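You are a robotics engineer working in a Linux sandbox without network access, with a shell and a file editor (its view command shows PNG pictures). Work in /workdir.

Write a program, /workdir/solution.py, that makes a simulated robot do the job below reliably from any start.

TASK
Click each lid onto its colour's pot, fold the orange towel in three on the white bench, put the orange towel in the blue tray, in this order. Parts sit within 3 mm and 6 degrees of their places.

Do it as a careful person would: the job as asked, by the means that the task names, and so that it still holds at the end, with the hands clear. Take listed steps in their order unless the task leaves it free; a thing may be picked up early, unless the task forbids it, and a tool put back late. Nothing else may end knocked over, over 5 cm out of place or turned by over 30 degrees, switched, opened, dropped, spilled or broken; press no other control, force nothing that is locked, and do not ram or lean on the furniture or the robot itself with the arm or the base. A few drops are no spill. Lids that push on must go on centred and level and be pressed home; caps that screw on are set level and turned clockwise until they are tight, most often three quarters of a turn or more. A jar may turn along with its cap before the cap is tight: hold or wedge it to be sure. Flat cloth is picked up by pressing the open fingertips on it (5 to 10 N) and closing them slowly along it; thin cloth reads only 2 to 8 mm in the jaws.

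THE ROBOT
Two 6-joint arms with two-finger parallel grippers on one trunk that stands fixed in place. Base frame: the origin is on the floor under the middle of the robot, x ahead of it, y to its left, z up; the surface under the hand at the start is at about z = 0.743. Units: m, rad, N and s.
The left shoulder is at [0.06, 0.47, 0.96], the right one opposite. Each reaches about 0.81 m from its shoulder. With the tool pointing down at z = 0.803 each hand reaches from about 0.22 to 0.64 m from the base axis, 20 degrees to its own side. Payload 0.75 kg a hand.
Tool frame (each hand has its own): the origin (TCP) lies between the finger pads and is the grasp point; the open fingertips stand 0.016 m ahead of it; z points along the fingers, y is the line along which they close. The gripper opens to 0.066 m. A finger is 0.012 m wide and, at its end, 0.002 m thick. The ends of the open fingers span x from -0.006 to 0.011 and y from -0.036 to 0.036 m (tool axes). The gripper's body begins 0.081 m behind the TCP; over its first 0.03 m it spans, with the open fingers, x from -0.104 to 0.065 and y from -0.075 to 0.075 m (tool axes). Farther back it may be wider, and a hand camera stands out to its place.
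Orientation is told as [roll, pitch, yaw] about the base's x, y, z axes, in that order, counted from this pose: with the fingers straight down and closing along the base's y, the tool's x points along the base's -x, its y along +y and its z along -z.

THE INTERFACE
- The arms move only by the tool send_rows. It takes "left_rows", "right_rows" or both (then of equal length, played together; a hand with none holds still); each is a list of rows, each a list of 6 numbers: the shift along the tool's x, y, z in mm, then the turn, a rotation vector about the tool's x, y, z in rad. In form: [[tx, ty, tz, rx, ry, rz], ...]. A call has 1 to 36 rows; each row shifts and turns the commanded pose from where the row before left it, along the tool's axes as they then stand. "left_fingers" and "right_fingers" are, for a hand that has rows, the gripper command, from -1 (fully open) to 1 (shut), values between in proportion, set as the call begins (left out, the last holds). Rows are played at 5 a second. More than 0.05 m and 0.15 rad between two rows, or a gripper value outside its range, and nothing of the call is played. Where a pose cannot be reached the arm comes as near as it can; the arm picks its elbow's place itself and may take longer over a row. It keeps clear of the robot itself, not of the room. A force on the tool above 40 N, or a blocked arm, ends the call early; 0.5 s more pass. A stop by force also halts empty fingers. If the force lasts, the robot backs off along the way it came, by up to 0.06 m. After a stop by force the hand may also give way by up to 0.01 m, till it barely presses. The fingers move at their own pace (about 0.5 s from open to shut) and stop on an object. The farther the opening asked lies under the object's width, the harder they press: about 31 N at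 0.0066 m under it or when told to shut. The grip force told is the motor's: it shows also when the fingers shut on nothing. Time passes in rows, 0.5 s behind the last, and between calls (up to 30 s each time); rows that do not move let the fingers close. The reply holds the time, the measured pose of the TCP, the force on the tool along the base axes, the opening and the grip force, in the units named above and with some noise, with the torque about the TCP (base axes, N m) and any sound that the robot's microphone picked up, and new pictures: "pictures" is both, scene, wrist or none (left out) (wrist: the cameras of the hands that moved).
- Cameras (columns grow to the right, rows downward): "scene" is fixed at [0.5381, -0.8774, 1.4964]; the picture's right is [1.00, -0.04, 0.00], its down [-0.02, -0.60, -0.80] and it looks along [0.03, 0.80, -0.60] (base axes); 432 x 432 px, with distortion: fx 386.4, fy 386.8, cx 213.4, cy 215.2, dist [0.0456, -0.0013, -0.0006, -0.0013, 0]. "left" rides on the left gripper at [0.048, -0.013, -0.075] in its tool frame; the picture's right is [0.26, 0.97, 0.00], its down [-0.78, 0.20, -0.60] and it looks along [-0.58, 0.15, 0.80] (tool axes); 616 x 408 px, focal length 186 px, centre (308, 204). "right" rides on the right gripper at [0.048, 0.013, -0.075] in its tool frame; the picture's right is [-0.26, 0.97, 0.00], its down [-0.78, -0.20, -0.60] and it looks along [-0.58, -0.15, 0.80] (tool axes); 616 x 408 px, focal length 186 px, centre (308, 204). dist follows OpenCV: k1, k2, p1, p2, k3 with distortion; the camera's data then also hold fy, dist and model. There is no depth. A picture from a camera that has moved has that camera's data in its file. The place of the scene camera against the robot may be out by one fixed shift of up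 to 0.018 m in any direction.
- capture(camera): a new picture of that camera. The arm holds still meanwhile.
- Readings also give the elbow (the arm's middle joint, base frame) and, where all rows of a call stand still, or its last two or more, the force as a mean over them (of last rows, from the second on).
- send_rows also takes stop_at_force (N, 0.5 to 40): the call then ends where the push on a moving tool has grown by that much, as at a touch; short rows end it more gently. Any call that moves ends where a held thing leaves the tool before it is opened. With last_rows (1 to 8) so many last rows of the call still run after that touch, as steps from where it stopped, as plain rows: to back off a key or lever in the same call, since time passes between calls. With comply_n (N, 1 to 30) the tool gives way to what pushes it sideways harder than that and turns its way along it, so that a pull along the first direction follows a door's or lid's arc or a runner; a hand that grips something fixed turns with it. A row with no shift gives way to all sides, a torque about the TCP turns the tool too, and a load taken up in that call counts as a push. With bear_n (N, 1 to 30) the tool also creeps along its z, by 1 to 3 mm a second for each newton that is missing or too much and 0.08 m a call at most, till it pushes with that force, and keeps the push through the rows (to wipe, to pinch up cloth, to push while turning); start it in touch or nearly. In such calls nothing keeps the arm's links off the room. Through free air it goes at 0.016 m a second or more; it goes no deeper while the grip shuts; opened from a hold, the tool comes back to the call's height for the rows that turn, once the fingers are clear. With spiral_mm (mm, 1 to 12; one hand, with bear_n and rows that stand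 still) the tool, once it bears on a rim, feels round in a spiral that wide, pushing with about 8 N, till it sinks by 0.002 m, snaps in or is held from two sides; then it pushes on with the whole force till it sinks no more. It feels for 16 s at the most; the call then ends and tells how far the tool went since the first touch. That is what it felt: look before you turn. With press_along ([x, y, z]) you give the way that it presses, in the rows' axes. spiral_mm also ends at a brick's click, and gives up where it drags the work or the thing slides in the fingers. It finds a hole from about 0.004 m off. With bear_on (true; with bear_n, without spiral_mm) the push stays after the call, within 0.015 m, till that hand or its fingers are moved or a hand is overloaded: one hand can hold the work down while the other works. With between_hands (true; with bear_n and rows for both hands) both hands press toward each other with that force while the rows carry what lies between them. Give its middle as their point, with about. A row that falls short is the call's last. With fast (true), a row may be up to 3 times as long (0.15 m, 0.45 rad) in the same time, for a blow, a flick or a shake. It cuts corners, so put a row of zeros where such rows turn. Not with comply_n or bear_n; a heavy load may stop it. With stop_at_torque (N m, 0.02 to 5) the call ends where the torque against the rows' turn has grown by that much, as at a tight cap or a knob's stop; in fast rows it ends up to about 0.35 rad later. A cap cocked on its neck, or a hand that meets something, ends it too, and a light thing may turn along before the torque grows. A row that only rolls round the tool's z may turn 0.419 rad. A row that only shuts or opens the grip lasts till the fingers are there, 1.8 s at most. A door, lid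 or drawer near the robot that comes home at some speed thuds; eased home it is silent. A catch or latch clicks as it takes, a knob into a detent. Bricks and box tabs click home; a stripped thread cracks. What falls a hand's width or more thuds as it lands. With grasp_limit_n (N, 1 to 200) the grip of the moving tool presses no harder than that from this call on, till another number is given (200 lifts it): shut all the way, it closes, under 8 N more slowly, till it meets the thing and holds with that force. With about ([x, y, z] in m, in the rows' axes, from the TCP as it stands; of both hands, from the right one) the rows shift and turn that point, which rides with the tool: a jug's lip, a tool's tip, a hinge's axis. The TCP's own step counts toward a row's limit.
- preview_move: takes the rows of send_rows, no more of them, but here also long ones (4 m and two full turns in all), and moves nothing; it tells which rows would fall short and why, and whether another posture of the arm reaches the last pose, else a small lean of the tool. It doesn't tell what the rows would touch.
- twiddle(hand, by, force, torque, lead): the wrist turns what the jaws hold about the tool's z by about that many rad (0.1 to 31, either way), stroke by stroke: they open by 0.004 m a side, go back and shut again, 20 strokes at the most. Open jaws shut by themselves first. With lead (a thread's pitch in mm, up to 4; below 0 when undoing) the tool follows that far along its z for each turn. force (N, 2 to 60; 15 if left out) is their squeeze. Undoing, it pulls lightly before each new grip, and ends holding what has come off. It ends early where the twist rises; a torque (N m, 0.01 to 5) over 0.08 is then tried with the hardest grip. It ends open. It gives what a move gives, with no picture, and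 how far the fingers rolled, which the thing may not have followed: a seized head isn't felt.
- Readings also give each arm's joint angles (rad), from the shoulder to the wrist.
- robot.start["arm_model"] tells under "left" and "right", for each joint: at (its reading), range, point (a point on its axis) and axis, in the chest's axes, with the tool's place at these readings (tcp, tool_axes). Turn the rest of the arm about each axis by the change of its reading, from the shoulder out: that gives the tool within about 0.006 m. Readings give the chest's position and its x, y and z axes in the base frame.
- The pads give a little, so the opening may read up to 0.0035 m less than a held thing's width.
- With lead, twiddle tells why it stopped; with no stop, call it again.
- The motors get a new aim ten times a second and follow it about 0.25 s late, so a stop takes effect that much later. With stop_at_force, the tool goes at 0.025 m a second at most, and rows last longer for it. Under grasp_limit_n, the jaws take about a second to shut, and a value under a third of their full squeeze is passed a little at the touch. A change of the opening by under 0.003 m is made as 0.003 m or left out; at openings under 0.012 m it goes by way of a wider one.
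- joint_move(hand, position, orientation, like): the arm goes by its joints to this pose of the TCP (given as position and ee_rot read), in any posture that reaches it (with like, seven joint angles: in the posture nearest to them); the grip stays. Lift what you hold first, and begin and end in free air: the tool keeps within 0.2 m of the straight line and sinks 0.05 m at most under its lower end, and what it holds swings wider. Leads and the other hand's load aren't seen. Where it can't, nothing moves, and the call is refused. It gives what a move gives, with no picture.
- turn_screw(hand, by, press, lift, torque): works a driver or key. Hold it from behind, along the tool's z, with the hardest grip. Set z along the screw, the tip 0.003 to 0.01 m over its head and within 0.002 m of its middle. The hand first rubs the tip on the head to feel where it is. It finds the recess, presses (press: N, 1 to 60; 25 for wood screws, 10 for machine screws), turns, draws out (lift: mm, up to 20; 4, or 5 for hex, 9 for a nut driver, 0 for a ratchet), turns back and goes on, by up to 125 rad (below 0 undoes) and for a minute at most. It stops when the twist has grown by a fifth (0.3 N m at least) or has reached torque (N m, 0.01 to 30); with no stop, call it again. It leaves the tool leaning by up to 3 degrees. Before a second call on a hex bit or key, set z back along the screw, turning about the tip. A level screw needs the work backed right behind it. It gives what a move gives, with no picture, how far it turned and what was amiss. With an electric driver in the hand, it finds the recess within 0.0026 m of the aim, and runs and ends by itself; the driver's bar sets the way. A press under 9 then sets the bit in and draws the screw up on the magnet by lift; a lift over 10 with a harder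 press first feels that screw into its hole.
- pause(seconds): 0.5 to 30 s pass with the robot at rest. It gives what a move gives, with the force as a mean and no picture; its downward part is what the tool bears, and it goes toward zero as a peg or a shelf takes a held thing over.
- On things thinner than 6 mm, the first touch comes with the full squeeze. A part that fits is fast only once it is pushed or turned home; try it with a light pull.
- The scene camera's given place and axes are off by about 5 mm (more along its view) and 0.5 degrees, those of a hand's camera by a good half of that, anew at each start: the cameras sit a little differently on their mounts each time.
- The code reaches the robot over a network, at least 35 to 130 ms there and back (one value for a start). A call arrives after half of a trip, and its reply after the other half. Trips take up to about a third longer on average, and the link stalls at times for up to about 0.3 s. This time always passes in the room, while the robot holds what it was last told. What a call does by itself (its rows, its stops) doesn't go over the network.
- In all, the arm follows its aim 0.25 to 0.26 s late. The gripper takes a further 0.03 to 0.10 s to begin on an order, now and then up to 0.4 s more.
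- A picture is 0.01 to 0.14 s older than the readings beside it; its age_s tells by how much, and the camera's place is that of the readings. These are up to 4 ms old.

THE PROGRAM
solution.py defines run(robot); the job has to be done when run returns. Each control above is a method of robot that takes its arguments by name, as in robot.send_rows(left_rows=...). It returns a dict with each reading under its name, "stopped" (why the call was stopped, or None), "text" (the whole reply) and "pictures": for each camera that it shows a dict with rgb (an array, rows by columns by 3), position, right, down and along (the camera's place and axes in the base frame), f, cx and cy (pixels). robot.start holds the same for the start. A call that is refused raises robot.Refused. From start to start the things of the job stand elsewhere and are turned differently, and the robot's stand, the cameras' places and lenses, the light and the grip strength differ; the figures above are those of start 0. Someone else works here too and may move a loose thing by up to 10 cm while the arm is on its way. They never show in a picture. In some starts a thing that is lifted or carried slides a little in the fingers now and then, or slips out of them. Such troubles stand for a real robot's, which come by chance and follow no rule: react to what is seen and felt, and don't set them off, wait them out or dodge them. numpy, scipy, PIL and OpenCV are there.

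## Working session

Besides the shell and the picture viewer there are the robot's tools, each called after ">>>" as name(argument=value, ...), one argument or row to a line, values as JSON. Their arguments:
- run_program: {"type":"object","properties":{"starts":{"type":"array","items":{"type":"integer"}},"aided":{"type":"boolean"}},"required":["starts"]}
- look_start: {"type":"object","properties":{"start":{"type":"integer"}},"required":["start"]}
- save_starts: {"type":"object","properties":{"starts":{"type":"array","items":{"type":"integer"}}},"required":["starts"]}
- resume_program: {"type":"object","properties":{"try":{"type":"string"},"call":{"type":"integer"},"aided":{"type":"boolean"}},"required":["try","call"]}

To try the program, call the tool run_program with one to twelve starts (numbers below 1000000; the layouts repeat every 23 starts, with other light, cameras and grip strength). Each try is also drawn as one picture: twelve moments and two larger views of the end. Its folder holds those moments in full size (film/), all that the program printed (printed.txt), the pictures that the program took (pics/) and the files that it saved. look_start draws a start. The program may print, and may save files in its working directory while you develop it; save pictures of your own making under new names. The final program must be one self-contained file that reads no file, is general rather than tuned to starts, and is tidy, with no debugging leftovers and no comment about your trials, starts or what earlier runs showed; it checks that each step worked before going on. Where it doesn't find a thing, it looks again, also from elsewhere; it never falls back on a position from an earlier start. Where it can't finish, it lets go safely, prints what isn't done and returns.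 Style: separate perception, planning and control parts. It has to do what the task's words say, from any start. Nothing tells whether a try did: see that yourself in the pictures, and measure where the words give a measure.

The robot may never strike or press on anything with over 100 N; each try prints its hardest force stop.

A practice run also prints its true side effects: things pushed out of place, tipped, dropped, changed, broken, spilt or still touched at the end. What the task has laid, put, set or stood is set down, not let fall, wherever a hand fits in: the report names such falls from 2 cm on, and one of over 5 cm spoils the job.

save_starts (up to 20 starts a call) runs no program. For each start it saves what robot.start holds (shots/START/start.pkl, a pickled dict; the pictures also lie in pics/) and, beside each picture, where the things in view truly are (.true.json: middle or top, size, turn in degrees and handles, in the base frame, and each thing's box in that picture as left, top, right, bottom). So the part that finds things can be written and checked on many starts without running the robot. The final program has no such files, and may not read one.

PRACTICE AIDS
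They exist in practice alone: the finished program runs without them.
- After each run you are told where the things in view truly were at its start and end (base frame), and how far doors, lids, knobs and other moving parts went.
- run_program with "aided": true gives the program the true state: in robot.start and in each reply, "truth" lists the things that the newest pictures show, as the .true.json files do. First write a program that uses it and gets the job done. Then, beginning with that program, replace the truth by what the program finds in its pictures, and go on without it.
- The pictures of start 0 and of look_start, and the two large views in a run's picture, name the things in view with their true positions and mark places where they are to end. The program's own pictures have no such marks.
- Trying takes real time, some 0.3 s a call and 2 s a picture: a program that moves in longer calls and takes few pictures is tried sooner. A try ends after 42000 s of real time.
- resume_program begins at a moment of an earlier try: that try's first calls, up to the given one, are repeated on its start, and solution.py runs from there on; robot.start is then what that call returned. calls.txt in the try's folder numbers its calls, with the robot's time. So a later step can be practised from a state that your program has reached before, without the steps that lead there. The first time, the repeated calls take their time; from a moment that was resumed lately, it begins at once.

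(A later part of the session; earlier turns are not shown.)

View /workdir/view/a.jpg

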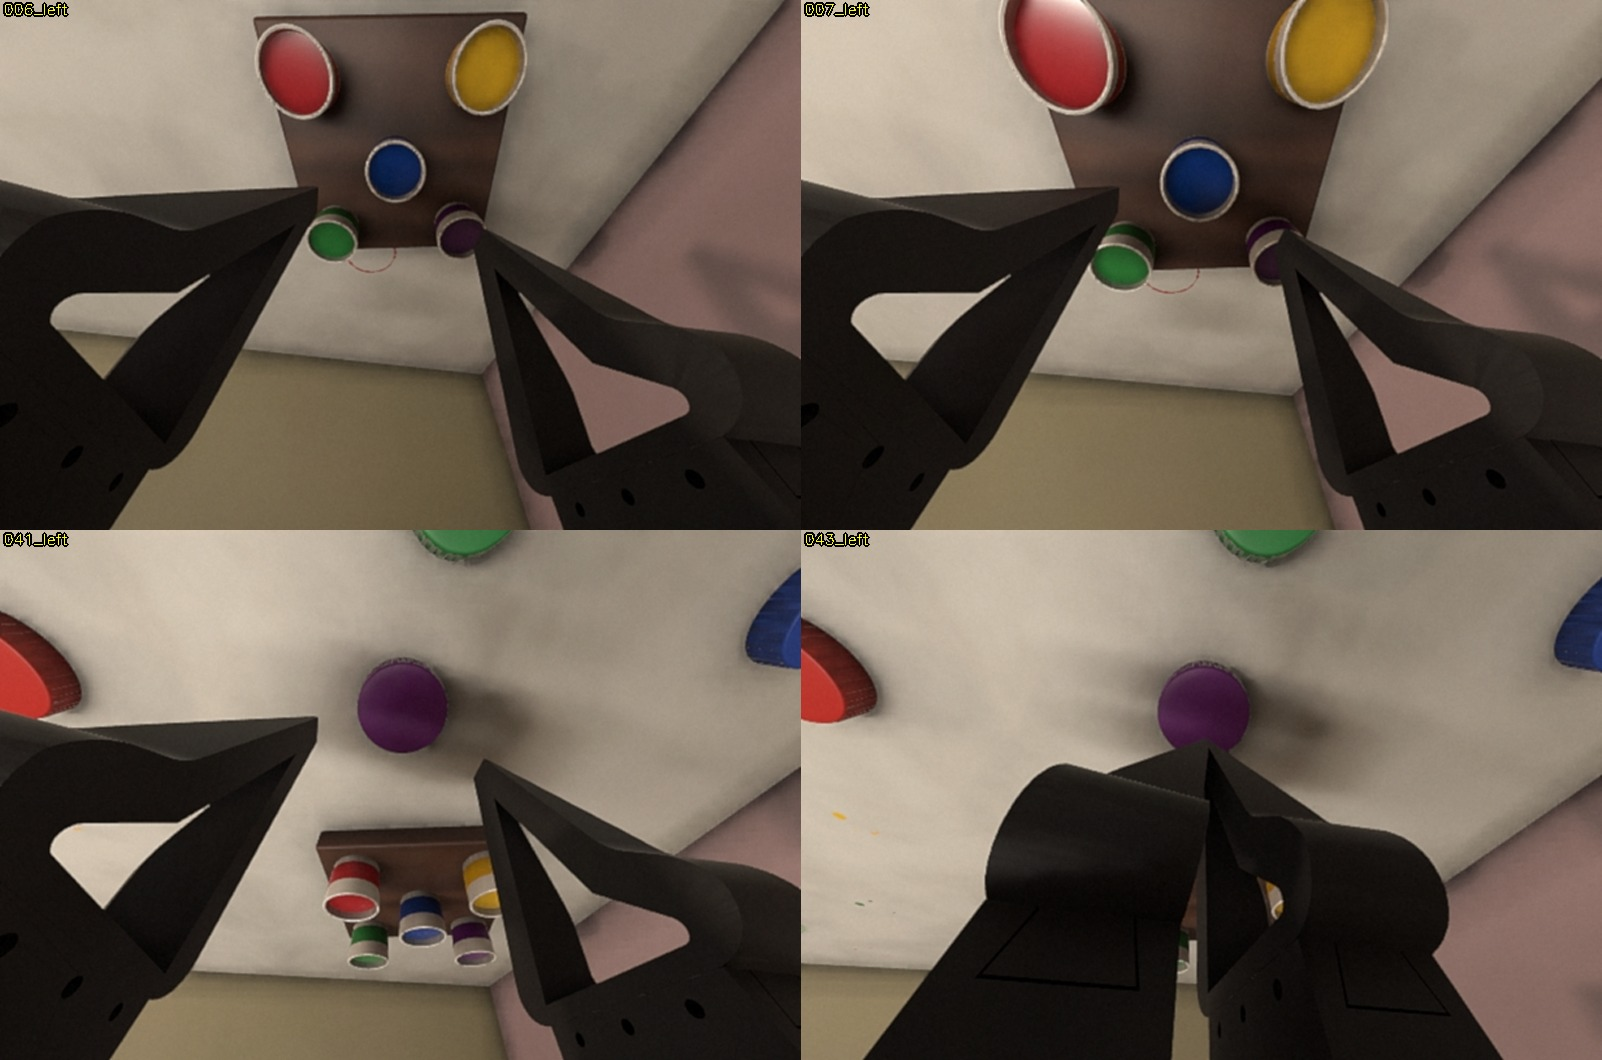

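```bash
cd /workdir && cat > dev/fitkin.py <<'E'
import pickle,numpy as np
from scipy.spatial.transform import Rotation as Rot
from scipy.optimize import least_squares
np.set_printoptions(suppress=True,precision=4,linewidth=160)
R0=np.diag([-1.,1,-1])
def rz(a): return Rot.from_rotvec([0,0,a]).as_matrix()
def ry(a): return Rot.from_rotvec([0,a,0]).as_matrix()
def fk(q,s,P):
    L1,off,L2,L3,x0,y0,z0,tx=P
    A=rz(-s*q[0])@ry(q[1]); e=np.array([x0,s*y0,z0])+A@np.array([off,0,L1])
    B=A@ry(q[2]); w=e+B[:,2]*L2
    C=B@rz(-s*q[3])@ry(q[4])@rz(-s*q[5])
    return w+C@[tx,0,L3],C,e
D=[]
rs=[pickle.load(open(f'shots/{s}/start.pkl','rb')) for s in range(23)]+pickle.load(open('runs/004_start0/log.pkl','rb'))
for r in rs:
    for h,s in(('left',1),('right',-1)):
        D.append((np.delete(r[h+'_joint angles'],2),s,np.array(r[h+'_position']),Rot.from_euler('xyz',r[h+'_ee_rot']).as_matrix()@R0,np.array(r[h+'_elbow'])))
def res(P):
    o=[]
    for q,s,p,R,e in D:
        a,A,b=fk(q,s,P); o.append(np.r_[a-p,b-e,0.1*Rot.from_matrix(A@R.T).as_rotvec()])
    return np.array(o)
f=least_squares(lambda P:res(P).ravel(),[.3,.06,.3,.2,.06,.47,.96,0])
print(f.x.round(5).tolist(),res(f.x).std(0)*1000,abs(res(f.x)).max(0)*1000)
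for r in rs[:23]:
    m=r['arm_model']['left']; P=np.array(m['point'])
    o=[]
    for h in('left','right'):
        c=r['pictures'][h];R=Rot.from_euler('xyz',r[h+'_ee_rot']).as_matrix()@R0
        o+=[R.T@(c['position']-r[h+'_position']),R.T@c['along'],c['f'],c.get('dist')]
    print(r['chest position'],*o, c['rgb'].shape)
E
python3 dev/fitkin.py
```

```text
[0.29997, 0.05956, 0.30008, 0.19979, 0.05998, 0.47, 0.96005, 2e-05] [0.2553 0.2131 0.3349 0.3115 0.2923 0.3405 0.0983 0.1037 0.108 ] [0.8249 0.698  0.8459 0.8385 0.7573 0.7992 0.2406 0.3842 0.391 ]
[0.0, -0.0, 0.9599] [ 0.0488 -0.012  -0.0744] [-0.5773  0.1538  0.802 ] 185.6 None [ 0.0473  0.0138 -0.0746] [-0.5778 -0.1523  0.8018] 185.6 None (408, 616, 3)
[-0.0001, -0.0001, 0.96] [ 0.0492 -0.0123 -0.0745] [-0.5754  0.1535  0.8034] 185.6 None [ 0.0484  0.0141 -0.0738] [-0.5765 -0.1522  0.8027] 185.6 None (408, 616, 3)
[-0.0, -0.0001, 0.9601] [ 0.0489 -0.0122 -0.0746] [-0.5764  0.1532  0.8026] 185.6 None [ 0.0473  0.0139 -0.0742] [-0.5773 -0.1527  0.8021] 185.6 None (408, 616, 3)
[-0.0001, 0.0002, 0.9598] [ 0.0487 -0.0122 -0.0746] [-0.5771  0.1527  0.8023] 185.6 None [ 0.0465  0.0133 -0.0739] [-0.577  -0.1522  0.8023] 185.6 None (408, 616, 3)
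[-0.0001, -0.0, 0.96] [ 0.0492 -0.0124 -0.0743] [-0.5762  0.152   0.8031] 185.6 None [ 0.047   0.0137 -0.0746] [-0.5751 -0.1525  0.8038] 185.6 None (408, 616, 3)
[0.0, -0.0, 0.96] [ 0.0491 -0.012  -0.0747] [-0.5763  0.1532  0.8027] 185.6 None [ 0.0473  0.0134 -0.0746] [-0.5763 -0.1515  0.8031] 185.6 None (408, 616, 3)
[-0.0001, 0.0001, 0.96] [ 0.0492 -0.0122 -0.0742] [-0.5766  0.1539  0.8023] 185.6 None [ 0.047   0.0135 -0.0743] [-0.5781 -0.1512  0.8018] 185.6 None (408, 616, 3)
[0.0, 0.0, 0.9598] [ 0.0491 -0.0124 -0.0744] [-0.5762  0.1534  0.8028] 185.6 None [ 0.0472  0.0137 -0.0744] [-0.5758 -0.1526  0.8031] 185.6 None (408, 616, 3)
[0.0, -0.0001, 0.96] [ 0.0487 -0.0122 -0.0743] [-0.5777  0.1536  0.8016] 185.6 None [ 0.0469  0.0137 -0.0747] [-0.5767 -0.1531  0.8025] 185.6 None (408, 616, 3)
[0.0, -0.0001, 0.9601] [ 0.049  -0.0121 -0.0743] [-0.5772  0.1528  0.8022] 185.6 None [ 0.0471  0.0137 -0.0745] [-0.5771 -0.1535  0.8022] 185.6 None (408, 616, 3)
[0.0, -0.0002, 0.9601] [ 0.0488 -0.0121 -0.0746] [-0.5767  0.1528  0.8026] 185.6 None [ 0.0469  0.0136 -0.0747] [-0.5774 -0.1529  0.802 ] 185.6 None (408, 616, 3)
[-0.0, -0.0, 0.9599] [ 0.049  -0.0123 -0.0744] [-0.5763  0.1525  0.8029] 185.6 None [ 0.0476  0.0137 -0.0741] [-0.5772 -0.1524  0.8023] 185.6 None (408, 616, 3)
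[-0.0, -0.0002, 0.9599] [ 0.0495 -0.0122 -0.0741] [-0.5769  0.1519  0.8025] 185.6 None [ 0.0472  0.0137 -0.0745] [-0.5765 -0.1528  0.8027] 185.6 None (408, 616, 3)
[-0.0001, -0.0, 0.9601] [ 0.0489 -0.0124 -0.0744] [-0.5767  0.154   0.8022] 185.6 None [ 0.0469  0.0134 -0.0747] [-0.5777 -0.1522  0.8019] 185.6 None (408, 616, 3)
[-0.0, -0.0, 0.96] [ 0.0489 -0.0123 -0.0749] [-0.5777  0.1537  0.8017] 185.6 None [ 0.0471  0.0136 -0.0743] [-0.5779 -0.1525  0.8016] 185.6 None (408, 616, 3)
[-0.0, 0.0002, 0.96] [ 0.0497 -0.0121 -0.0739] [-0.5763  0.1524  0.8029] 185.6 None [ 0.0473  0.0135 -0.0742] [-0.5777 -0.1516  0.802 ] 185.6 None (408, 616, 3)
[-0.0001, -0.0001, 0.9599] [ 0.049  -0.0124 -0.0745] [-0.5776  0.1522  0.802 ] 185.6 None [ 0.047   0.0133 -0.0746] [-0.5766 -0.1543  0.8023] 185.6 None (408, 616, 3)
[-0.0001, -0.0001, 0.96] [ 0.0488 -0.0121 -0.0746] [-0.5766  0.15    0.8032] 185.6 None [ 0.047   0.0136 -0.0744] [-0.5775 -0.1546  0.8016] 185.6 None (408, 616, 3)
[0.0001, -0.0001, 0.9601] [ 0.0492 -0.0121 -0.0742] [-0.5774  0.1527  0.8022] 185.6 None [ 0.0472  0.0137 -0.0744] [-0.5776 -0.1529  0.8018] 185.6 None (408, 616, 3)
[0.0001, -0.0001, 0.9598] [ 0.0489 -0.0121 -0.0743] [-0.5769  0.153   0.8023] 185.6 None [ 0.0474  0.014  -0.0744] [-0.5769 -0.1546  0.8021] 185.6 None (408, 616, 3)
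[-0.0, 0.0001, 0.9601] [ 0.0487 -0.012  -0.0744] [-0.5752  0.1541  0.8034] 185.6 None [ 0.0471  0.0137 -0.0744] [-0.5757 -0.1503  0.8037] 185.6 None (408, 616, 3)
[0.0, 0.0002, 0.9602] [ 0.049  -0.0123 -0.0745] [-0.577   0.1528  0.8024] 185.6 None [ 0.0472  0.0137 -0.0742] [-0.5777 -0.1516  0.802 ] 185.6 None (408, 616, 3)
[0.0001, -0.0, 0.9599] [ 0.049  -0.012  -0.0743] [-0.5779  0.1542  0.8013] 185.6 None [ 0.0474  0.0139 -0.0745] [-0.5786 -0.1519  0.8014] 185.6 None (408, 616, 3)
```

```bash
cd /workdir && mkdir -p src && cat > src/10_kinematics.py <<'E'
# ======================================================================================
# Geometry and arm kinematics
# ======================================================================================

UP = np.array([0.0, 0.0, 1.0])
FINGERS_DOWN = np.diag([-1.0, 1.0, -1.0])


def unit(v):
    v = np.asarray(v, float)
    return v / np.maximum(np.linalg.norm(v, axis=-1, keepdims=True), 1e-12)


def turn(vector):
    return cv2.Rodrigues(np.asarray(vector, float).reshape(3))[0]


def turn_vector(matrix):
    return Rotation.from_matrix(matrix).as_rotvec()


def turn_y(angle):
    c, s = np.cos(angle), np.sin(angle)
    return np.array([[c, 0, s], [0, 1, 0], [-s, 0, c]])


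def turn_z(angle):
    c, s = np.cos(angle), np.sin(angle)
    return np.array([[c, -s, 0], [s, c, 0], [0, 0, 1]])


def turn_between(a, b):
    """The smallest rotation that takes direction a to direction b."""
    a, b = unit(a), unit(b)
    axis = np.cross(a, b)
    return turn(unit(axis) * np.arctan2(np.linalg.norm(axis), a @ b))


def wrap(angle, period=2 * np.pi):
    return (angle + period / 2) % period - period / 2


def heading(v):
    return float(np.arctan2(v[1], v[0]))


def direction(angle):
    return np.array([np.cos(angle), np.sin(angle)])


def across(v):
    return np.array([-v[1], v[0]])


def at_height(point, z):
    return np.array([point[0], point[1], z], float)


def distance(a, b):
    return float(np.linalg.norm(np.asarray(a) - np.asarray(b)))


class Kinematics:
    """A six-joint arm with a spherical wrist; the left arm mirrors the right one."""

    UPPER_ARM, ELBOW_OFFSET, FOREARM, HAND = 0.3, 0.05955, 0.3, 0.1998

    def __init__(self, side, model, chest):
        self.side = side
        self.shoulder = np.round(np.array(chest) + model["point"][1], 3)
        self.limits = np.delete(np.array(model["range"]), 2, axis=0)

    def frames(self, q):
        """Joint axes, points on them, and the tool's position and axes."""
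        s = -self.side
        upper = turn_z(s * q[0]) @ turn_y(q[1])
        elbow = self.shoulder + upper @ [self.ELBOW_OFFSET, 0, self.UPPER_ARM]
        fore = upper @ turn_y(q[2]) @ turn_z(s * q[3])
        wrist = elbow + fore[:, 2] * self.FOREARM
        tool = fore @ turn_y(q[4]) @ turn_z(s * q[5])
        axes = np.array([s * UP, upper[:, 1], upper[:, 1], s * fore[:, 2], fore[:, 1], s * tool[:, 2]])
        points = np.array([self.shoulder, self.shoulder, elbow, wrist, wrist, wrist])
        return axes, points, wrist + tool[:, 2] * self.HAND, tool

    def forward(self, q):
        return self.frames(q)[2:]

    def jacobian(self, q):
        axes, points, tcp, _ = self.frames(q)
        return np.vstack([np.cross(axes, tcp - points).T, axes.T])

    def stretch(self, position, axes):
        return distance(position - axes[:, 2] * self.HAND, self.shoulder)

    def inverse(self, position, axes):
        """Joint angles with the elbow up and the wrist bent down."""
        s = -self.side
        w = position - axes[:, 2] * self.HAND - self.shoulder
        a, b = np.hypot(self.UPPER_ARM, self.ELBOW_OFFSET), self.FOREARM
        kink = np.arctan2(self.ELBOW_OFFSET, self.UPPER_ARM)
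        bend = np.arccos(np.clip((w @ w - a * a - b * b) / (2 * a * b), -1, 1))
        lift = np.arctan2(np.hypot(w[0], w[1]), w[2]) - np.arctan2(b * np.sin(bend), a + b * np.cos(bend))
        hand = (turn_z(heading(w)) @ turn_y(lift + bend)).T @ axes
        return np.array([s * heading(w), lift - kink, bend + kink, s * heading(hand[:, 2]),
                         np.arccos(np.clip(hand[2, 2], -1, 1)), s * np.arctan2(hand[2, 1], -hand[2, 0])])

    def margin(self, position, axes):
        """How far, in rad, the joints stay from their ends at this pose; below 0 it is out of reach."""
        q = self.inverse(position, axes)
        beyond = self.stretch(position, axes) - np.hypot(self.UPPER_ARM, self.ELBOW_OFFSET) - self.FOREARM
        elbow = q[2] - np.arctan2(self.ELBOW_OFFSET, self.UPPER_ARM) - 0.2 - 10 * max(beyond, 0)
        return min(np.min(q - self.limits[:, 0]), np.min(self.limits[:, 1] - q), elbow, q[4] - 0.1)
E
cat > src/00_head.py <<'E'
import cv2
import numpy as np
from scipy import ndimage
from scipy.optimize import least_squares
from scipy.spatial.transform import Rotation


E
cat > dev/stiff.py <<'E'
import pickle
exec(open('src/00_head.py').read()+open('src/10_kinematics.py').read())
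np.set_printoptions(suppress=True,precision=2,linewidth=160)
L=pickle.load(open('runs/004_start0/log.pkl','rb'))
K=Kinematics(1,L[0]['arm_model']['left'],L[0]['chest position'])
import re
cm=[np.array(re.search(r'cmd \[(.*?)\]',l).group(1).split(),float) for l in open('runs/004_start0/printed.txt') if l.startswith('t ')]
X=[];Y=[]
for r,c in list(zip(L[1:],cm))[3:]:
    p=np.array(r['left_position']);R=Rotation.from_euler('xyz',r['left_ee_rot']).as_matrix()@FINGERS_DOWN
    q=K.inverse(p,R); qc=K.inverse(c,FINGERS_DOWN)
    tau=K.jacobian(q).T@np.r_[r.get('left_mean force',r['left_force']),r['left_torque']]
    print((q-qc)*1000,tau,abs(q-np.delete(r['left_joint angles'],2)).max().round(4))
    X.append(q-qc);Y.append(tau)
X=np.array(X);Y=np.array(Y)
print([np.polyfit(X[:,i],Y[:,i],1) for i in range(6)])
E
python3 dev/stiff.py
```

```text
[-2.96 -6.96 11.89  6.31  2.88 -2.6 ] [-0.19 -0.36  1.67 -0.11  1.34  0.03] 0.0016
[-1.6  -1.57  5.93  4.12  5.1  -2.26] [0.49 1.29 3.   0.12 2.04 0.01] 0.0019
[ -1.91   3.04 -17.85   5.39  13.32  -3.42] [ 0.07 -1.25 -0.92 -0.01 -0.14  0.  ] 0.0017
[ -1.89   3.79 -18.2    5.39  12.93  -3.41] [ 0.06 -1.37 -1.09 -0.05 -0.21 -0.01] 0.0011
[-2.3  -0.31 -8.81  5.4   7.63 -3.82] [ 0.08 -0.48  0.03 -0.07  0.28 -0.04] 0.0022
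[-2.33  1.63 -4.43  4.76  7.29 -3.66] [ 0.   -0.01  1.59 -0.01  1.3   0.03] 0.0011
[-2.32  3.55 -2.45  4.44  6.37 -3.56] [-0.21  1.13  2.85 -0.13  1.88 -0.02] 0.0009
[-2.38  2.83  0.29  4.44  4.36 -3.6 ] [ 0.05  1.27  2.94 -0.01  1.91  0.04] 0.0019
[-2.18  7.24 -7.98  4.44  8.21 -3.4 ] [-0.19  0.35  1.   -0.14  0.68 -0.01] 0.0021
[ -1.99  11.22 -15.43   4.44  11.68  -3.22] [-0.05  0.15  1.08 -0.06  0.83 -0.03] 0.0021
[ -1.81  15.17 -22.82   4.44  15.12  -3.03] [ 0.1  -0.58 -1.02 -0.03 -0.55 -0.03] 0.0021
[ -2.42  19.74 -26.47   6.19  17.39  -4.13] [ 0.07 -1.13 -2.04 -0.04 -1.18 -0.03] 0.0017
[ -2.01  23.56 -24.49   5.57  17.56  -3.56] [ 0.13 -0.72 -2.09 -0.02 -1.43 -0.04] 0.001
[ -1.79  27.37 -22.82   5.26  15.06  -3.28] [-0.15 -1.13 -2.84 -0.08 -1.85 -0.01] 0.0017
[ -1.37  31.62 -21.88   4.53  16.83  -2.64] [-0.01 -0.65 -2.89 -0.05 -2.14 -0.03] 0.0009
[ -1.55  34.89 -19.09   6.29  13.97  -3.36] [ 0.21 -0.24 -3.06  0.06 -2.47 -0.01] 0.0013
[  0.32  34.37 -18.48   6.29  13.88  -1.48] [ 0.02 -0.06 -2.34 -0.03 -1.92 -0.01] 0.0018
[  2.21  33.99 -17.76   6.23  13.56  -1.57] [ 0.17 -0.38 -2.32  0.01 -1.79  0.  ] 0.0012
[  2.91  32.67 -15.29   6.2   12.4   -0.87] [-0.23  0.3  -1.7  -0.13 -1.56 -0.03] 0.0016
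[  3.5   32.92 -15.78   6.16  12.65  -0.26] [ 0.55  0.69 -1.41  0.13 -1.56 -0.03] 0.0012
[  3.16  33.38 -16.65   6.09  13.08  -0.57] [-0.21  0.43 -1.39 -0.11 -1.44  0.  ] 0.0013
[  3.51  32.65 -14.93   6.04  12.09  -0.22] [ 0.1   0.72 -1.38 -0.03 -1.57  0.  ] 0.001
[  0.67  32.64 -14.55   6.01  11.73  -3.05] [-0.11  0.45 -1.75 -0.07 -1.75  0.  ] 0.001
[ -1.2   33.06 -15.33   6.01  12.09  -4.91] [ 0.46  0.42 -1.96  0.09 -1.9  -0.04] 0.001
[ -3.07  33.46 -16.09   6.01  12.44  -6.78] [-0.18 -0.25 -2.51 -0.14 -1.97 -0.02] 0.001
[ -4.91  34.25 -17.56   6.01  13.13  -8.63] [-0.6  -0.16 -2.71 -0.28 -2.18 -0.02] 0.001
[ -5.7   34.12 -18.01   6.11  13.69  -7.44] [-0.12  0.77 -0.91 -0.11 -1.16  0.01] 0.0014
[ -6.06  34.43 -18.94   6.15  14.3   -7.82] [-0.18  0.7  -1.2  -0.12 -1.38 -0.03] 0.0012
[ -5.75  33.29 -17.49   6.33  12.99  -7.57] [-0.38 -0.63 -2.93 -0.15 -2.16 -0.01] 0.0023
[ -4.04  34.2  -18.85   6.44  13.41  -5.89] [-0.55 -0.41 -3.05 -0.27 -2.35 -0.02] 0.0017
[ -1.33  38.87 -14.56   5.41  12.41  -2.1 ] [ 0.2   2.06  0.85  0.03 -0.33  0.01] 0.0014
[ -2.2   18.83 -12.45   4.9    7.55  -6.63] [ 0.11  0.   -2.26 -0.05 -1.38 -0.03] 0.0014
[  0.72 -11.09 -11.15   4.07  15.19  -4.18] [ 0.01 -0.98 -0.9  -0.07 -0.14 -0.06] 0.0023
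[-0.62 -8.66 -5.79  6.99  7.36 -7.64] [-0.11 -0.86 -0.95 -0.04 -0.19  0.  ] 0.002
[-0.62 -8.66 -5.79  6.99  7.36 -7.64] [-0.17 -0.72 -0.48 -0.03  0.02  0.02] 0.002
[array([41.82,  0.04]), array([12.63, -0.29]), array([167.04,   1.35]), array([-15.2 ,   0.03]), array([-265.21,    2.33]), array([ 0.46, -0.01])]
```

```bash
cd /workdir && cat > dev/exp1.py <<'E'
import pickle
def rows(p,R,q,S,step=0.03,tr=0.12):
    rv=turn_vector(R.T@S)
    n=int(max(1,np.ceil(np.linalg.norm(q-p)/step),np.ceil(np.linalg.norm(rv)/tr)))
    return [[*map(float,(R@turn(rv*i/n)).T@(q-p)/n*1000),*map(float,rv/n)] for i in range(n)]
def run(robot):
    log=[]
    rng=np.random.default_rng(0)
    T={t['name']:t for t in robot.start['truth']}
    cmd={h:(np.array(robot.start[h+'_position']),Rotation.from_euler('xyz',robot.start[h+'_ee_rot']).as_matrix()@FINGERS_DOWN) for h in('left','right')}
    K={h:Kinematics(s,robot.start['arm_model'][h],robot.start['chest position']) for h,s in(('left',1),('right',-1))}
    def go(h,q,S,pics='none',step=0.03,tag='',**kw):
        q=np.array(q,float)
        r=robot.send_rows(**{h+'_rows':rows(*cmd[h],q,S,step)+[[0]*6]},pictures=pics,**kw)
        cmd[h]=(q,S)
        if r['stopped']: print(r['stopped'])
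        log.append(dict(h=h,cmd=(q,S),r=r,tag=tag))
        return r
    b=np.array(T['paint pot block']['centre']); z0=T['paint pot block']['foot_top_z'][0]
    for h in('right','left'):
        k=K[h]
        for i in range(14):
            while 1:
                p=np.array([rng.uniform(.28,.65),k.side*rng.uniform(0.05,.45),z0+rng.uniform(.13,.3)])
                a=heading(p-k.shoulder)
                R=turn_z(a)@turn_y(-rng.choice([0,0,.3,.6]))@turn_z(rng.uniform(-1,1))@FINGERS_DOWN
                if k.margin(p,R)>.25: break
            go(h,p,R)
            for j in range(2):
                p2=p+rng.normal(0,.012,3)
                if k.margin(p2,R)>0.05: go(h,p2,R)
        if h=='right': go(h,[.35,-.35,1.0],FINGERS_DOWN)
    for i in range(16):
        while 1:
            p=b+[rng.uniform(-.08,.05),rng.uniform(-.06,.06),rng.uniform(.08,.14)]
            a=heading(p-k.shoulder)
            R=turn_z(a)@turn_y(-rng.choice([0,0,.3]))@turn_z(rng.choice([0,0,-1,1]))@FINGERS_DOWN
            if k.margin(p,R)>.1: break
        go(h,p,R,'wrist',tag='block')
    # press on the bench
    tw=np.array(T['orange towel']['centre'])
    pickle.dump((robot.start,log),open('log.pkl','wb'))
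E
cat src/00_head.py src/10_kinematics.py dev/exp1.py > solution.py
```

```text
(no output)
```

>>> run_program(
  starts=[0,1,2,10],
  aided=true,
)

```text
start 0: the program ran to its end; ended at 173 s after 101 calls; force stops 0; side effects: none; picture: runs/005_start0/film.png
truly, at the start (base frame, m): paint pot block middle [0.593, 0.523, 0.77], turned -75.0 degrees; purple pot lid middle [0.416, 0.462, 0.751], turned -50.0 degrees; green pot lid middle [0.327, 0.465, 0.751], turned -26.0 degrees; yellow pot lid middle [0.294, 0.317, 0.751], turned -70.0 degrees; red pot lid middle [0.44, 0.262, 0.751], turned -49.0 degrees; blue pot lid middle [0.326, 0.645, 0.751], turned -100.0 degrees; orange towel middle [0.41, 0.078, 0.764], its own corners [[0.346, 0.13, 0.744], [0.428, 0.164, 0.769], [0.502, 0.103, 0.744], [0.349, -0.019, 0.744]], 22% lying open; white bench top [0.574, 0.157, 0.743], turned -89.0 degrees; blue tray top [0.46, -0.215, 0.747], turned -89.0 degrees; blue tray middle [0.46, -0.215, 0.76], turned -89.0 degrees
truly, at the end (base frame, m): paint pot block middle [0.593, 0.523, 0.77], turned -75.0 degrees; purple pot lid middle [0.416, 0.462, 0.751], turned -50.0 degrees; green pot lid middle [0.327, 0.465, 0.751], turned -26.0 degrees; yellow pot lid middle [0.294, 0.317, 0.751], turned -70.0 degrees; red pot lid middle [0.44, 0.262, 0.751], turned -49.0 degrees; blue pot lid middle [0.326, 0.645, 0.751], turned -100.0 degrees; orange towel middle [0.41, 0.078, 0.764], its own corners [[0.346, 0.13, 0.744], [0.428, 0.164, 0.769], [0.502, 0.103, 0.744], [0.349, -0.019, 0.744]], 22% lying open; white bench top [0.574, 0.157, 0.743], turned -89.0 degrees; blue tray top [0.46, -0.215, 0.747], turned -89.0 degrees; blue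 tray middle [0.46, -0.215, 0.76], turned -89.0 degrees

start 1: the program ran to its end; ended at 161 s after 101 calls; force stops 0; side effects: none; picture: runs/005_start1/film.png
truly, at the start (base frame, m): paint pot block middle [0.583, 0.497, 0.757], turned 120.0 degrees; purple pot lid middle [0.535, 0.299, 0.738], turned -33.0 degrees; green pot lid middle [0.413, 0.479, 0.738], turned 127.0 degrees; yellow pot lid middle [0.374, 0.105, 0.738], turned 80.0 degrees; red pot lid middle [0.375, 0.264, 0.738], turned 160.0 degrees; blue pot lid middle [0.318, 0.378, 0.738], turned 107.0 degrees; orange towel middle [0.507, 0.033, 0.75], its own corners [[0.406, 0.058, 0.731], [0.479, 0.111, 0.758], [0.579, 0.072, 0.731], [0.485, -0.117, 0.732]], 25% lying open; white bench top [0.602, 0.08, 0.73], turned -88.0 degrees; blue tray top [0.494, -0.294, 0.734], turned -88.0 degrees; blue tray middle [0.494, -0.294, 0.748], turned -88.0 degrees
truly, at the end (base frame, m): paint pot block middle [0.583, 0.497, 0.757], turned 120.0 degrees; purple pot lid middle [0.535, 0.299, 0.738], turned -33.0 degrees; green pot lid middle [0.413, 0.479, 0.738], turned 127.0 degrees; yellow pot lid middle [0.374, 0.105, 0.738], turned 80.0 degrees; red pot lid middle [0.375, 0.264, 0.738], turned 160.0 degrees; blue pot lid middle [0.318, 0.378, 0.738], turned 107.0 degrees; orange towel middle [0.507, 0.033, 0.75], its own corners [[0.406, 0.058, 0.731], [0.479, 0.111, 0.758], [0.579, 0.072, 0.731], [0.485, -0.117, 0.732]], 25% lying open; white bench top [0.602, 0.08, 0.73], turned -88.0 degrees; blue tray top [0.494, -0.294, 0.734], turned -88.0 degrees; blue tray middle [0.494, -0.294, 0.748], turned -88.0 degrees

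start 2: the program ran to its end; ended at 176 s after 101 calls; force stops 0; side effects: none; picture: runs/005_start2/film.png
truly, at the start (base frame, m): paint pot block middle [0.54, 0.273, 0.77], turned -91.0 degrees; purple pot lid middle [0.508, 0.126, 0.751], turned -103.0 degrees; green pot lid middle [0.362, 0.265, 0.751], turned 30.0 degrees; yellow pot lid middle [0.417, 0.475, 0.751], turned 159.0 degrees; red pot lid middle [0.33, 0.155, 0.751], turned 84.0 degrees; blue pot lid middle [0.35, 0.382, 0.751], turned 164.0 degrees; orange towel middle [0.487, -0.022, 0.76], its own corners [[0.399, 0.019, 0.744], [0.537, 0.068, 0.744], [0.558, 0.0, 0.744], [0.423, -0.143, 0.745]], 27% lying open; white bench top [0.572, 0.022, 0.743], turned -94.0 degrees; blue tray top [0.426, -0.339, 0.747], turned -94.0 degrees; blue tray middle [0.426, -0.339, 0.761], turned -94.0 degrees
truly, at the end (base frame, m): paint pot block middle [0.54, 0.273, 0.77], turned -91.0 degrees; purple pot lid middle [0.508, 0.126, 0.751], turned -103.0 degrees; green pot lid middle [0.362, 0.265, 0.751], turned 30.0 degrees; yellow pot lid middle [0.417, 0.475, 0.751], turned 159.0 degrees; red pot lid middle [0.33, 0.155, 0.751], turned 84.0 degrees; blue pot lid middle [0.35, 0.382, 0.751], turned 164.0 degrees; orange towel middle [0.487, -0.022, 0.76], its own corners [[0.399, 0.019, 0.744], [0.537, 0.068, 0.744], [0.558, 0.0, 0.744], [0.423, -0.143, 0.745]], 27% lying open; white bench top [0.572, 0.022, 0.743], turned -94.0 degrees; blue tray top [0.426, -0.339, 0.747], turned -94.0 degrees; blue tray middle [0.426, -0.339, 0.761], turned -94.0 degrees

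start 10: the program ran to its end; ended at 158 s after 101 calls; force stops 0; side effects: none; picture: runs/005_start10/film.png
truly, at the start (base frame, m): paint pot block middle [0.61, 0.273, 0.767], turned -174.0 degrees; purple pot lid middle [0.315, 0.451, 0.748], turned 136.0 degrees; green pot lid middle [0.437, 0.494, 0.748], turned -144.0 degrees; yellow pot lid middle [0.318, 0.134, 0.748], turned -15.0 degrees; red pot lid middle [0.41, 0.238, 0.748], turned 157.0 degrees; blue pot lid middle [0.291, 0.295, 0.748], turned 137.0 degrees; orange towel middle [0.462, -0.019, 0.76], its own corners [[0.37, -0.014, 0.741], [0.481, 0.078, 0.741], [0.536, 0.016, 0.741], [0.443, -0.166, 0.743]], 28% lying open; white bench top [0.571, 0.039, 0.74], turned -92.0 degrees; blue tray top [0.435, -0.326, 0.744], turned -92.0 degrees; blue tray middle [0.435, -0.326, 0.758], turned -92.0 degrees
truly, at the end (base frame, m): paint pot block middle [0.648, 0.183, 0.767], turned -175.0 degrees; purple pot lid middle [0.315, 0.451, 0.748], turned 136.0 degrees; green pot lid middle [0.437, 0.494, 0.748], turned -144.0 degrees; yellow pot lid middle [0.318, 0.134, 0.748], turned -15.0 degrees; red pot lid middle [0.41, 0.238, 0.748], turned 157.0 degrees; blue pot lid middle [0.291, 0.295, 0.748], turned 137.0 degrees; orange towel middle [0.462, -0.019, 0.76], its own corners [[0.37, -0.014, 0.741], [0.481, 0.078, 0.741], [0.536, 0.016, 0.741], [0.443, -0.166, 0.743]], 28% lying open; white bench top [0.571, 0.039, 0.74], turned -92.0 degrees; blue tray top [0.435, -0.326, 0.744], turned -92.0 degrees; blue tray middle [0.435, -0.326, 0.758], turned -92.0 degrees
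```

```bash
ls /workdir/runs
```

```text
002_start1
004_start0
005_start0
005_start1
005_start10
005_start2
```

```bash
cd /workdir && cat > dev/fric.py <<'E'
import pickle,glob
exec(open('src/00_head.py').read()+open('src/10_kinematics.py').read())
np.set_printoptions(suppress=True,precision=1,linewidth=160)
for f in sorted(glob.glob('runs/005*/log.pkl')):
  st,L=pickle.load(open(f,'rb'))
  for h,s in(('left',1),('right',-1)):
    K=Kinematics(s,st['arm_model'][h],st['chest position'])
    prev=None;E=[];S=[];G=[];DQ=[]
    for e in L:
        if e['h']!=h: continue
        r=e['r']
        p=np.array(r[h+'_position']);R=Rotation.from_euler('xyz',r[h+'_ee_rot']).as_matrix()@FINGERS_DOWN
        q=K.inverse(p,R); qc=K.inverse(*e['cmd'])
        if prev is not None:
            ax,pts,tcp,tool=K.frames(q)
            com=pts[3]+tool@[0.02,0,0.07]
            G.append(-np.cross(ax,com-pts)[:,2]); E.append((q-qc)*1000); DQ.append((q-prev)*1000)
        prev=q
    E,G,DQ=map(np.array,(E,G,DQ))
    print(f,h)
    for j in range(6):
        m=abs(DQ[:,j])>4; sg=np.sign(DQ[m,j])
        A=np.c_[np.ones(m.sum()),G[m,j],-sg,-sg*abs(G[m,j]), -sg*np.minimum(abs(DQ[m,j]),300)/300]
        c=np.linalg.lstsq(A,E[m,j],rcond=None)[0]
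        print('  j',j,m.sum(),c,'res %.1f'%(A@c-E[m,j]).std(),'G %.2f..%.2f'%(G[:,j].min(),G[:,j].max()), 'stuck range',E[~m,j].min().round(1) if (~m).any() else '',E[~m,j].max().round(1) if (~m).any() else '')
E
python3 dev/fric.py
```

```text
runs/005_start0/log.pkl left
  j 0 51 [ 0.3  0.   2.7  0.  -3. ] res 3.1 G -0.00..-0.00 stuck range -5.6 2.2
  j 1 47 [-10.2  48.7   0.9  23.8  -0.5] res 6.5 G 0.21..0.57 stuck range -11.4 31.4
  j 2 54 [ -2.9  -6.2  29.1 -77.8  -2.7] res 6.7 G 0.25..0.32 stuck range -20.0 10.4
  j 3 29 [  -5.2   19.9   -0.5 -140.    12.3] res 6.9 G -0.02..0.02 stuck range -11.6 4.8
  j 4 55 [   6.8    9.4    4.  -153.3   -0.3] res 5.8 G -0.02..0.03 stuck range -3.2 -0.8
  j 5 53 [  1.4 314.6   2.  449.2  -0.1] res 4.6 G -0.01..0.01 stuck range -2.9 0.2
runs/005_start0/log.pkl right
  j 0 39 [-4.4 -0.   1.   0.  -1.4] res 3.6 G -0.00..-0.00 stuck range -13.5 -3.7
  j 1 40 [-15.4  35.2  -1.4  32.   -2. ] res 3.3 G 0.21..0.57 stuck range -11.1 10.1
  j 2 38 [ 5.3  5.7  1.6 21.9 -3. ] res 6.4 G 0.21..0.32 stuck range -0.7 7.9
  j 3 19 [  11.9 -209.8    1.8   25.4  -64.7] res 4.7 G -0.01..0.02 stuck range -1.2 24.1
  j 4 41 [ -1.5  33.5   4.7 -83.5  -1. ] res 5.0 G -0.02..0.03 stuck range -8.6 -8.6
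  j 5 39 [  -8.9 1040.     2.1  -68.2    3.7] res 7.4 G -0.00..0.01 stuck range -17.0 -6.7
runs/005_start1/log.pkl left
  j 0 50 [ 0.9  0.   2.3  0.  -2. ] res 2.9 G -0.00..-0.00 stuck range -3.1 4.7
  j 1 43 [-21.3  70.1   0.9  26.3  -3.1] res 6.9 G 0.22..0.57 stuck range -10.2 29.7
  j 2 55 [-20.   50.8  24.5 -52.9  -9.3] res 7.8 G 0.24..0.32 stuck range -4.3 4.9
  j 3 24 [ -2.  183.1  -4.3 133.8  22.2] res 5.9 G -0.02..0.02 stuck range -10.1 10.8
  j 4 56 [  7.3 -44.7   4.  -97.6  -0.1] res 5.9 G -0.02..0.03 stuck range -4.5 -4.5
  j 5 48 [  -0.2 -207.1    2.1 -174.3    1.6] res 5.2 G -0.01..0.01 stuck range -6.9 8.7
runs/005_start1/log.pkl right
  j 0 41 [-2.6  0.   1.1  0.  -0.7] res 3.0 G -0.00..-0.00 stuck range -3.8 -3.8
  j 1 38 [-19.1  54.    0.2  28.    3. ] res 3.0 G 0.21..0.57 stuck range -13.0 12.9
  j 2 39 [ 19.9 -59.8  -2.   29.4   0.9] res 5.9 G 0.20..0.32 stuck range -0.1 4.9
  j 3 19 [  11.8 -136.4    0.5  -27.3  -27.3] res 5.2 G -0.01..0.01 stuck range 0.0 23.1
  j 4 39 [ 2.2 93.8  0.5 44.5  0.8] res 4.3 G -0.02..0.03 stuck range -6.0 -1.3
  j 5 41 [ -3.9 461.7   0.1 611.8   3.4] res 4.7 G -0.00..0.01 stuck range -9.9 -9.9
runs/005_start10/log.pkl left
  j 0 49 [-0.   0.   2.   0.  -2.2] res 4.3 G -0.00..-0.00 stuck range -7.1 5.7
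  j 1 46 [-11.2  47.6  -4.2  40.5  -1.8] res 7.4 G 0.22..0.59 stuck range -4.1 27.1
  j 2 56 [ -2.4  -5.7  27.3 -69.9  -2.6] res 7.6 G 0.25..0.32 stuck range 13.1 13.1
  j 3 25 [  6.2  67.9  -0.1 194.5  -5.2] res 7.1 G -0.02..0.02 stuck range -8.6 12.3
  j 4 55 [   4.9    8.4    5.1 -174.3   -0.8] res 5.7 G -0.02..0.03 stuck range -2.4 7.9
  j 5 49 [  -1.7  102.6    3.4 -252.9    0.8] res 7.2 G -0.01..0.01 stuck range -7.2 3.6
runs/005_start10/log.pkl right
  j 0 41 [-1.7  0.   1.2  0.  -2.8] res 3.8 G -0.00..-0.00 stuck range -7.0 -7.0
  j 1 40 [-17.2  42.8   1.5  26.5   0.7] res 6.5 G 0.21..0.57 stuck range 6.6 14.9
  j 2 39 [  3.9   5.7  14.1 -24.9  -0.8] res 9.9 G 0.21..0.32 stuck range -1.8 8.5
  j 3 19 [   7.  -125.    -3.2  299.   -30. ] res 5.8 G -0.01..0.02 stuck range -0.6 25.1
  j 4 38 [ -1.9  11.3   1.5 103.2   1.5] res 6.0 G -0.02..0.03 stuck range -9.6 6.5
  j 5 40 [ -1.4 795.5   1.5 313.1   3.9] res 6.3 G -0.00..0.01 stuck range -15.2 -3.7
runs/005_start2/log.pkl left
  j 0 50 [-2.   0.   1.3  0.  -2.1] res 2.9 G -0.00..-0.00 stuck range -4.8 4.6
  j 1 48 [-16.9  53.8   0.6  23.7   0.7] res 6.5 G 0.21..0.57 stuck range -8.2 23.5
  j 2 55 [-23.1  72.7  19.3 -41.1  -2.9] res 7.8 G 0.25..0.32 stuck range 7.9 12.4
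  j 3 35 [  4.6 140.5  -4.9  45.9  14.8] res 7.7 G -0.02..0.02 stuck range -4.6 16.0
  j 4 55 [  3.9 -92.9   0.8 117.2   0.5] res 5.3 G -0.02..0.03 stuck range 2.4 5.8
  j 5 52 [  -2.4 -170.1    0.   315.7    3.1] res 7.0 G -0.01..0.01 stuck range -7.7 2.5
runs/005_start2/log.pkl right
  j 0 38 [-0.9  0.   1.6  0.  -1.5] res 2.7 G -0.00..-0.00 stuck range -11.3 -2.8
  j 1 40 [-16.   47.8   6.3  15.   -0.7] res 3.7 G 0.21..0.57 stuck range -2.6 16.6
  j 2 38 [ 10.6 -33.9   7.7  -4.5  -2.3] res 8.1 G 0.21..0.32 stuck range -2.2 0.9
  j 3 15 [  9.2 216.5   1.3 323.7 -57.7] res 4.1 G -0.01..0.01 stuck range -0.1 20.6
  j 4 37 [  1.3  15.4   3.3 -78.    1.5] res 5.5 G -0.02..0.03 stuck range -4.4 10.3
  j 5 40 [ -1.5 -41.8   3.9 -14.7  -0.4] res 5.2 G -0.00..0.01 stuck range -11.6 -10.1
```

```bash
cd /workdir && cat > dev/fric.py <<'E'
import pickle,glob
exec(open('src/00_head.py').read()+open('src/10_kinematics.py').read())
np.set_printoptions(suppress=True,precision=1,linewidth=160)
for f in sorted(glob.glob('runs/005*/log.pkl'))[:3]:
  st,L=pickle.load(open(f,'rb'))
  for h,s in(('left',1),('right',-1)):
    K=Kinematics(s,st['arm_model'][h],st['chest position'])
    pose=lambda r:(np.array(r[h+'_position']),Rotation.from_euler('xyz',r[h+'_ee_rot']).as_matrix()@FINGERS_DOWN)
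    p0,R0=pose(st)
    LL=[e for e in L if e['h']==h]
    Q=np.array([K.inverse(*pose(e['r'])) for e in LL]); DQ=np.diff(Q,axis=0)*1000
    G=[]
    for q in Q[1:]:
        ax,pts,tcp,tool=K.frames(q); G.append(-np.cross(ax,pts[3]+tool@[0.02,0,0.07]-pts)[:,2])
    G=np.array(G)
    def res(x,show=False):
        D=turn(x[3:])
        QC=np.array([K.inverse(p0+x[:3]+D@(e['cmd'][0]-p0),D@e['cmd'][1]) for e in LL])
        E=(Q-QC)[1:]*1000; o=[]
        for j in range(6):
            m=abs(DQ[:,j])>4; sg=np.sign(DQ[m,j])
            A=np.c_[np.ones(m.sum()),G[m,j],-sg,-sg*abs(G[m,j])] if j in(1,2) else np.c_[G[m,j]+1e-9,-sg] if j in(3,4) else np.c_[-sg]
            c=np.linalg.lstsq(A,E[m,j],rcond=None)[0]; o.append(A@c-E[m,j])
            if show: print('  j',j,m.sum(),c,'res %.1f'%o[-1].std(),'mad %.1f'%np.median(abs(o[-1])))
        if show and 'start0' in f and h=='left':
            for a,b,g in list(zip(DQ,E,G))[:24]: print(a.round(),E[0]*0+b,(g[1:3]*100).round())
        return np.concatenate(o)
    x=least_squares(res,np.zeros(6),diff_step=None,loss='soft_l1',f_scale=2).x
    print(f,h,x*1000,'start rot',np.array(st[h+'_ee_rot'])*1000); res(x,True)
E
python3 dev/fric.py
```

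```text
runs/005_start0/log.pkl left [  1.7   0.    3.5   0.6 -11.   -0.8] start rot [ 5. 14.  0.]
  j 0 51 [1.4] res 3.0 mad 1.3
  j 1 47 [-4.  40.8 -0.7 27.9] res 6.2 mad 2.5
  j 2 54 [  8.4   0.3  19.1 -41.2] res 5.7 mad 4.0
  j 3 29 [-96.   1.] res 6.1 mad 4.1
  j 4 55 [78.  2.] res 4.8 mad 2.9
  j 5 53 [3.2] res 4.8 mad 2.3
[-18.  -1.   1.  15.  -7. -26.] [ 1.2 10.9 -0.   2.4  4.3  4.2] [40. 32.]
[ 27. -26. 123. -25. -85.  44.] [-5.5 26.2 -2.7  7.7  3.6 -3.9] [38. 31.]
[-298. -506.  495.    4.   -6. -843.] [-0.3 18.4 -4.7 -3.4 -1.4  7.1] [23. 31.]
[ -7. -20.  36.   5. -14. -14.] [  8.   19.5  -3.2 -12.9  -1.7  16.9] [22. 31.]
[-44.  61. -38.  47. -17. -76.] [ 4.4  4.2 14.5 -6.2  1.3  7.5] [23. 30.]
[-350.  122. -164.  -37.  630. -700.] [ 0.3 -3.1 16.   6.6 -2.5 -2.6] [24. 27.]
[-77.   5.  37.   0. -52. -77.] [ 0.5 -0.8  1.   5.8  0.4 -2.4] [24. 27.]
[101. -19. -34.  -2.  76. 104.] [-1.9 11.5 18.   5.  -6.  -2.2] [24. 27.]
[ 441.  -14.  115.  -10. -717.  110.] [-1.6 -5.3  3.5  1.8  7.3 -0.8] [26. 30.]
[  3.   3.  49.  -1. -55.   7.] [-4.6 -7.6 -0.2  9.  10.9 -6.1] [26. 30.]
[-49. -42.   1.  56.  65. -93.] [ 1.   6.1 17.   4.5  2.4 -2.2] [25. 30.]
[ -118.   802. -1174.   -53.   369.  1473.] [ 5.2  9.3  3.8  0.2 11.   1.3] [50. 32.]
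[ -7.  22. -13.   3.  -5.  -5.] [ 3.8  5.4  9.8 -1.1 12.7  2.7] [51. 32.]
[-64. -81. 139.  42. -47. -76.] [ 0.3 36.3 -7.7 -4.   9.6  5.1] [49. 32.]
[ 387.  337. -580.  -50.  821.  -31.] [ 3.4  3.  12.2 -2.4 -0.6  0.8] [52. 28.]
[-13.  65. -94.  -0.  29.  -9.] [ 2.6  1.1 21.7 -2.6 -8.2  3.9] [53. 28.]
[  41.  -61.  193.   -1. -109.   37.] [ 4.6 36.  -1.8 -3.7  2.4  1. ] [52. 28.]
[-583. -266.  568.    5. -937. -236.] [-1.8  1.2  7.8 -4.1 -4.3  7.4] [50. 31.]
[-18.   1.  43.  22. -31. -36.] [ 0.3 15.   8.5 -1.  -6.5  2.4] [49. 31.]
[   3.   74. -134.   -7.   59.   12.] [ -4.6   0.4  26.6   0.4 -11.2   1.4] [51. 31.]
[  24.    2.    4.  -11.   12. -339.] [-2.5 35.  -6.1  0.4  5.2  5.5] [51. 31.]
[-22.  -1.  39.  22. -38. -40.] [ 1.7 33.  -2.9 -0.9  3.9  4.5] [51. 31.]
[ -0.   1. -44.   3.  27.  -3.] [-0.5  0.6 20.1  4.3 -2.8 -2.8] [51. 31.]
[ 416.  253. -489.  -34.  537.  273.] [ 2.8  2.3 18.7 -5.2 -3.1 -2.2] [55. 30.]
runs/005_start0/log.pkl right [ -0.2  -0.   15.6  21.3 -20.3   1.3] start rot [-15.  12.   3.]
  j 0 39 [1.8] res 2.4 mad 1.6
  j 1 40 [ 4.6 47.6 -2.  33.4] res 3.2 mad 2.2
  j 2 38 [ 7.8 -0.5 -0.5 25. ] res 6.5 mad 3.6
  j 3 19 [-175.2    0.3] res 4.4 mad 2.5
  j 4 41 [26.4  3.1] res 4.9 mad 4.3
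  j 5 39 [3.7] res 4.8 mad 2.6
runs/005_start1/log.pkl left [  1.   -0.6   6.   -4.5 -16.   -1.5] start rot [ 3. 14.  0.]
  j 0 50 [1.6] res 2.8 mad 1.4
  j 1 43 [-11.3  59.4  -1.3  29.2] res 6.2 mad 2.6
  j 2 55 [-13.4  87.8   2.7  15.8] res 5.9 mad 2.9
  j 3 24 [72.9  0.4] res 4.6 mad 2.9
  j 4 56 [51.8  3.3] res 4.8 mad 3.5
  j 5 48 [2.5] res 4.7 mad 3.1
runs/005_start1/log.pkl right [ -0.1   0.1  10.7  18.8 -10.6  -2.8] start rot [-17.   9.   5.]
  j 0 41 [1.2] res 2.4 mad 1.9
  j 1 38 [-2.  49.7  0.4 31.1] res 2.9 mad 1.8
  j 2 39 [10.4 -9.1 -0.2 26.6] res 4.7 mad 2.6
  j 3 19 [-88.2   0.9] res 4.0 mad 2.2
  j 4 39 [104.4   1.8] res 3.6 mad 2.7
  j 5 41 [2.5] res 4.0 mad 2.4
runs/005_start10/log.pkl left [ -0.3  -0.5   7.1 -12.3 -13.    1.9] start rot [ 9.  9. -4.]
  j 0 49 [1.4] res 4.0 mad 2.3
  j 1 46 [ 4.7 37.5 -5.9 43.3] res 6.7 mad 3.3
  j 2 56 [ 10.5 -15.1  14.8 -25.7] res 5.7 mad 3.7
  j 3 25 [107.8   1.5] res 5.2 mad 3.2
  j 4 55 [48.   2.8] res 4.9 mad 3.3
  j 5 49 [3.1] res 6.5 mad 3.3
runs/005_start10/log.pkl right [  0.7   1.2  17.1  25.4 -26.8  -4.2] start rot [-16.  11.   5.]
  j 0 41 [1.1] res 2.9 mad 2.3
  j 1 40 [14.3 43.5  1.6 27.3] res 6.0 mad 4.2
  j 2 39 [ -6.4  45.6  16.4 -33.4] res 9.2 mad 4.0
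  j 3 19 [136.    1.5] res 4.0 mad 2.4
  j 4 38 [20.5  4. ] res 5.8 mad 3.1
  j 5 40 [3.5] res 3.2 mad 2.7
```

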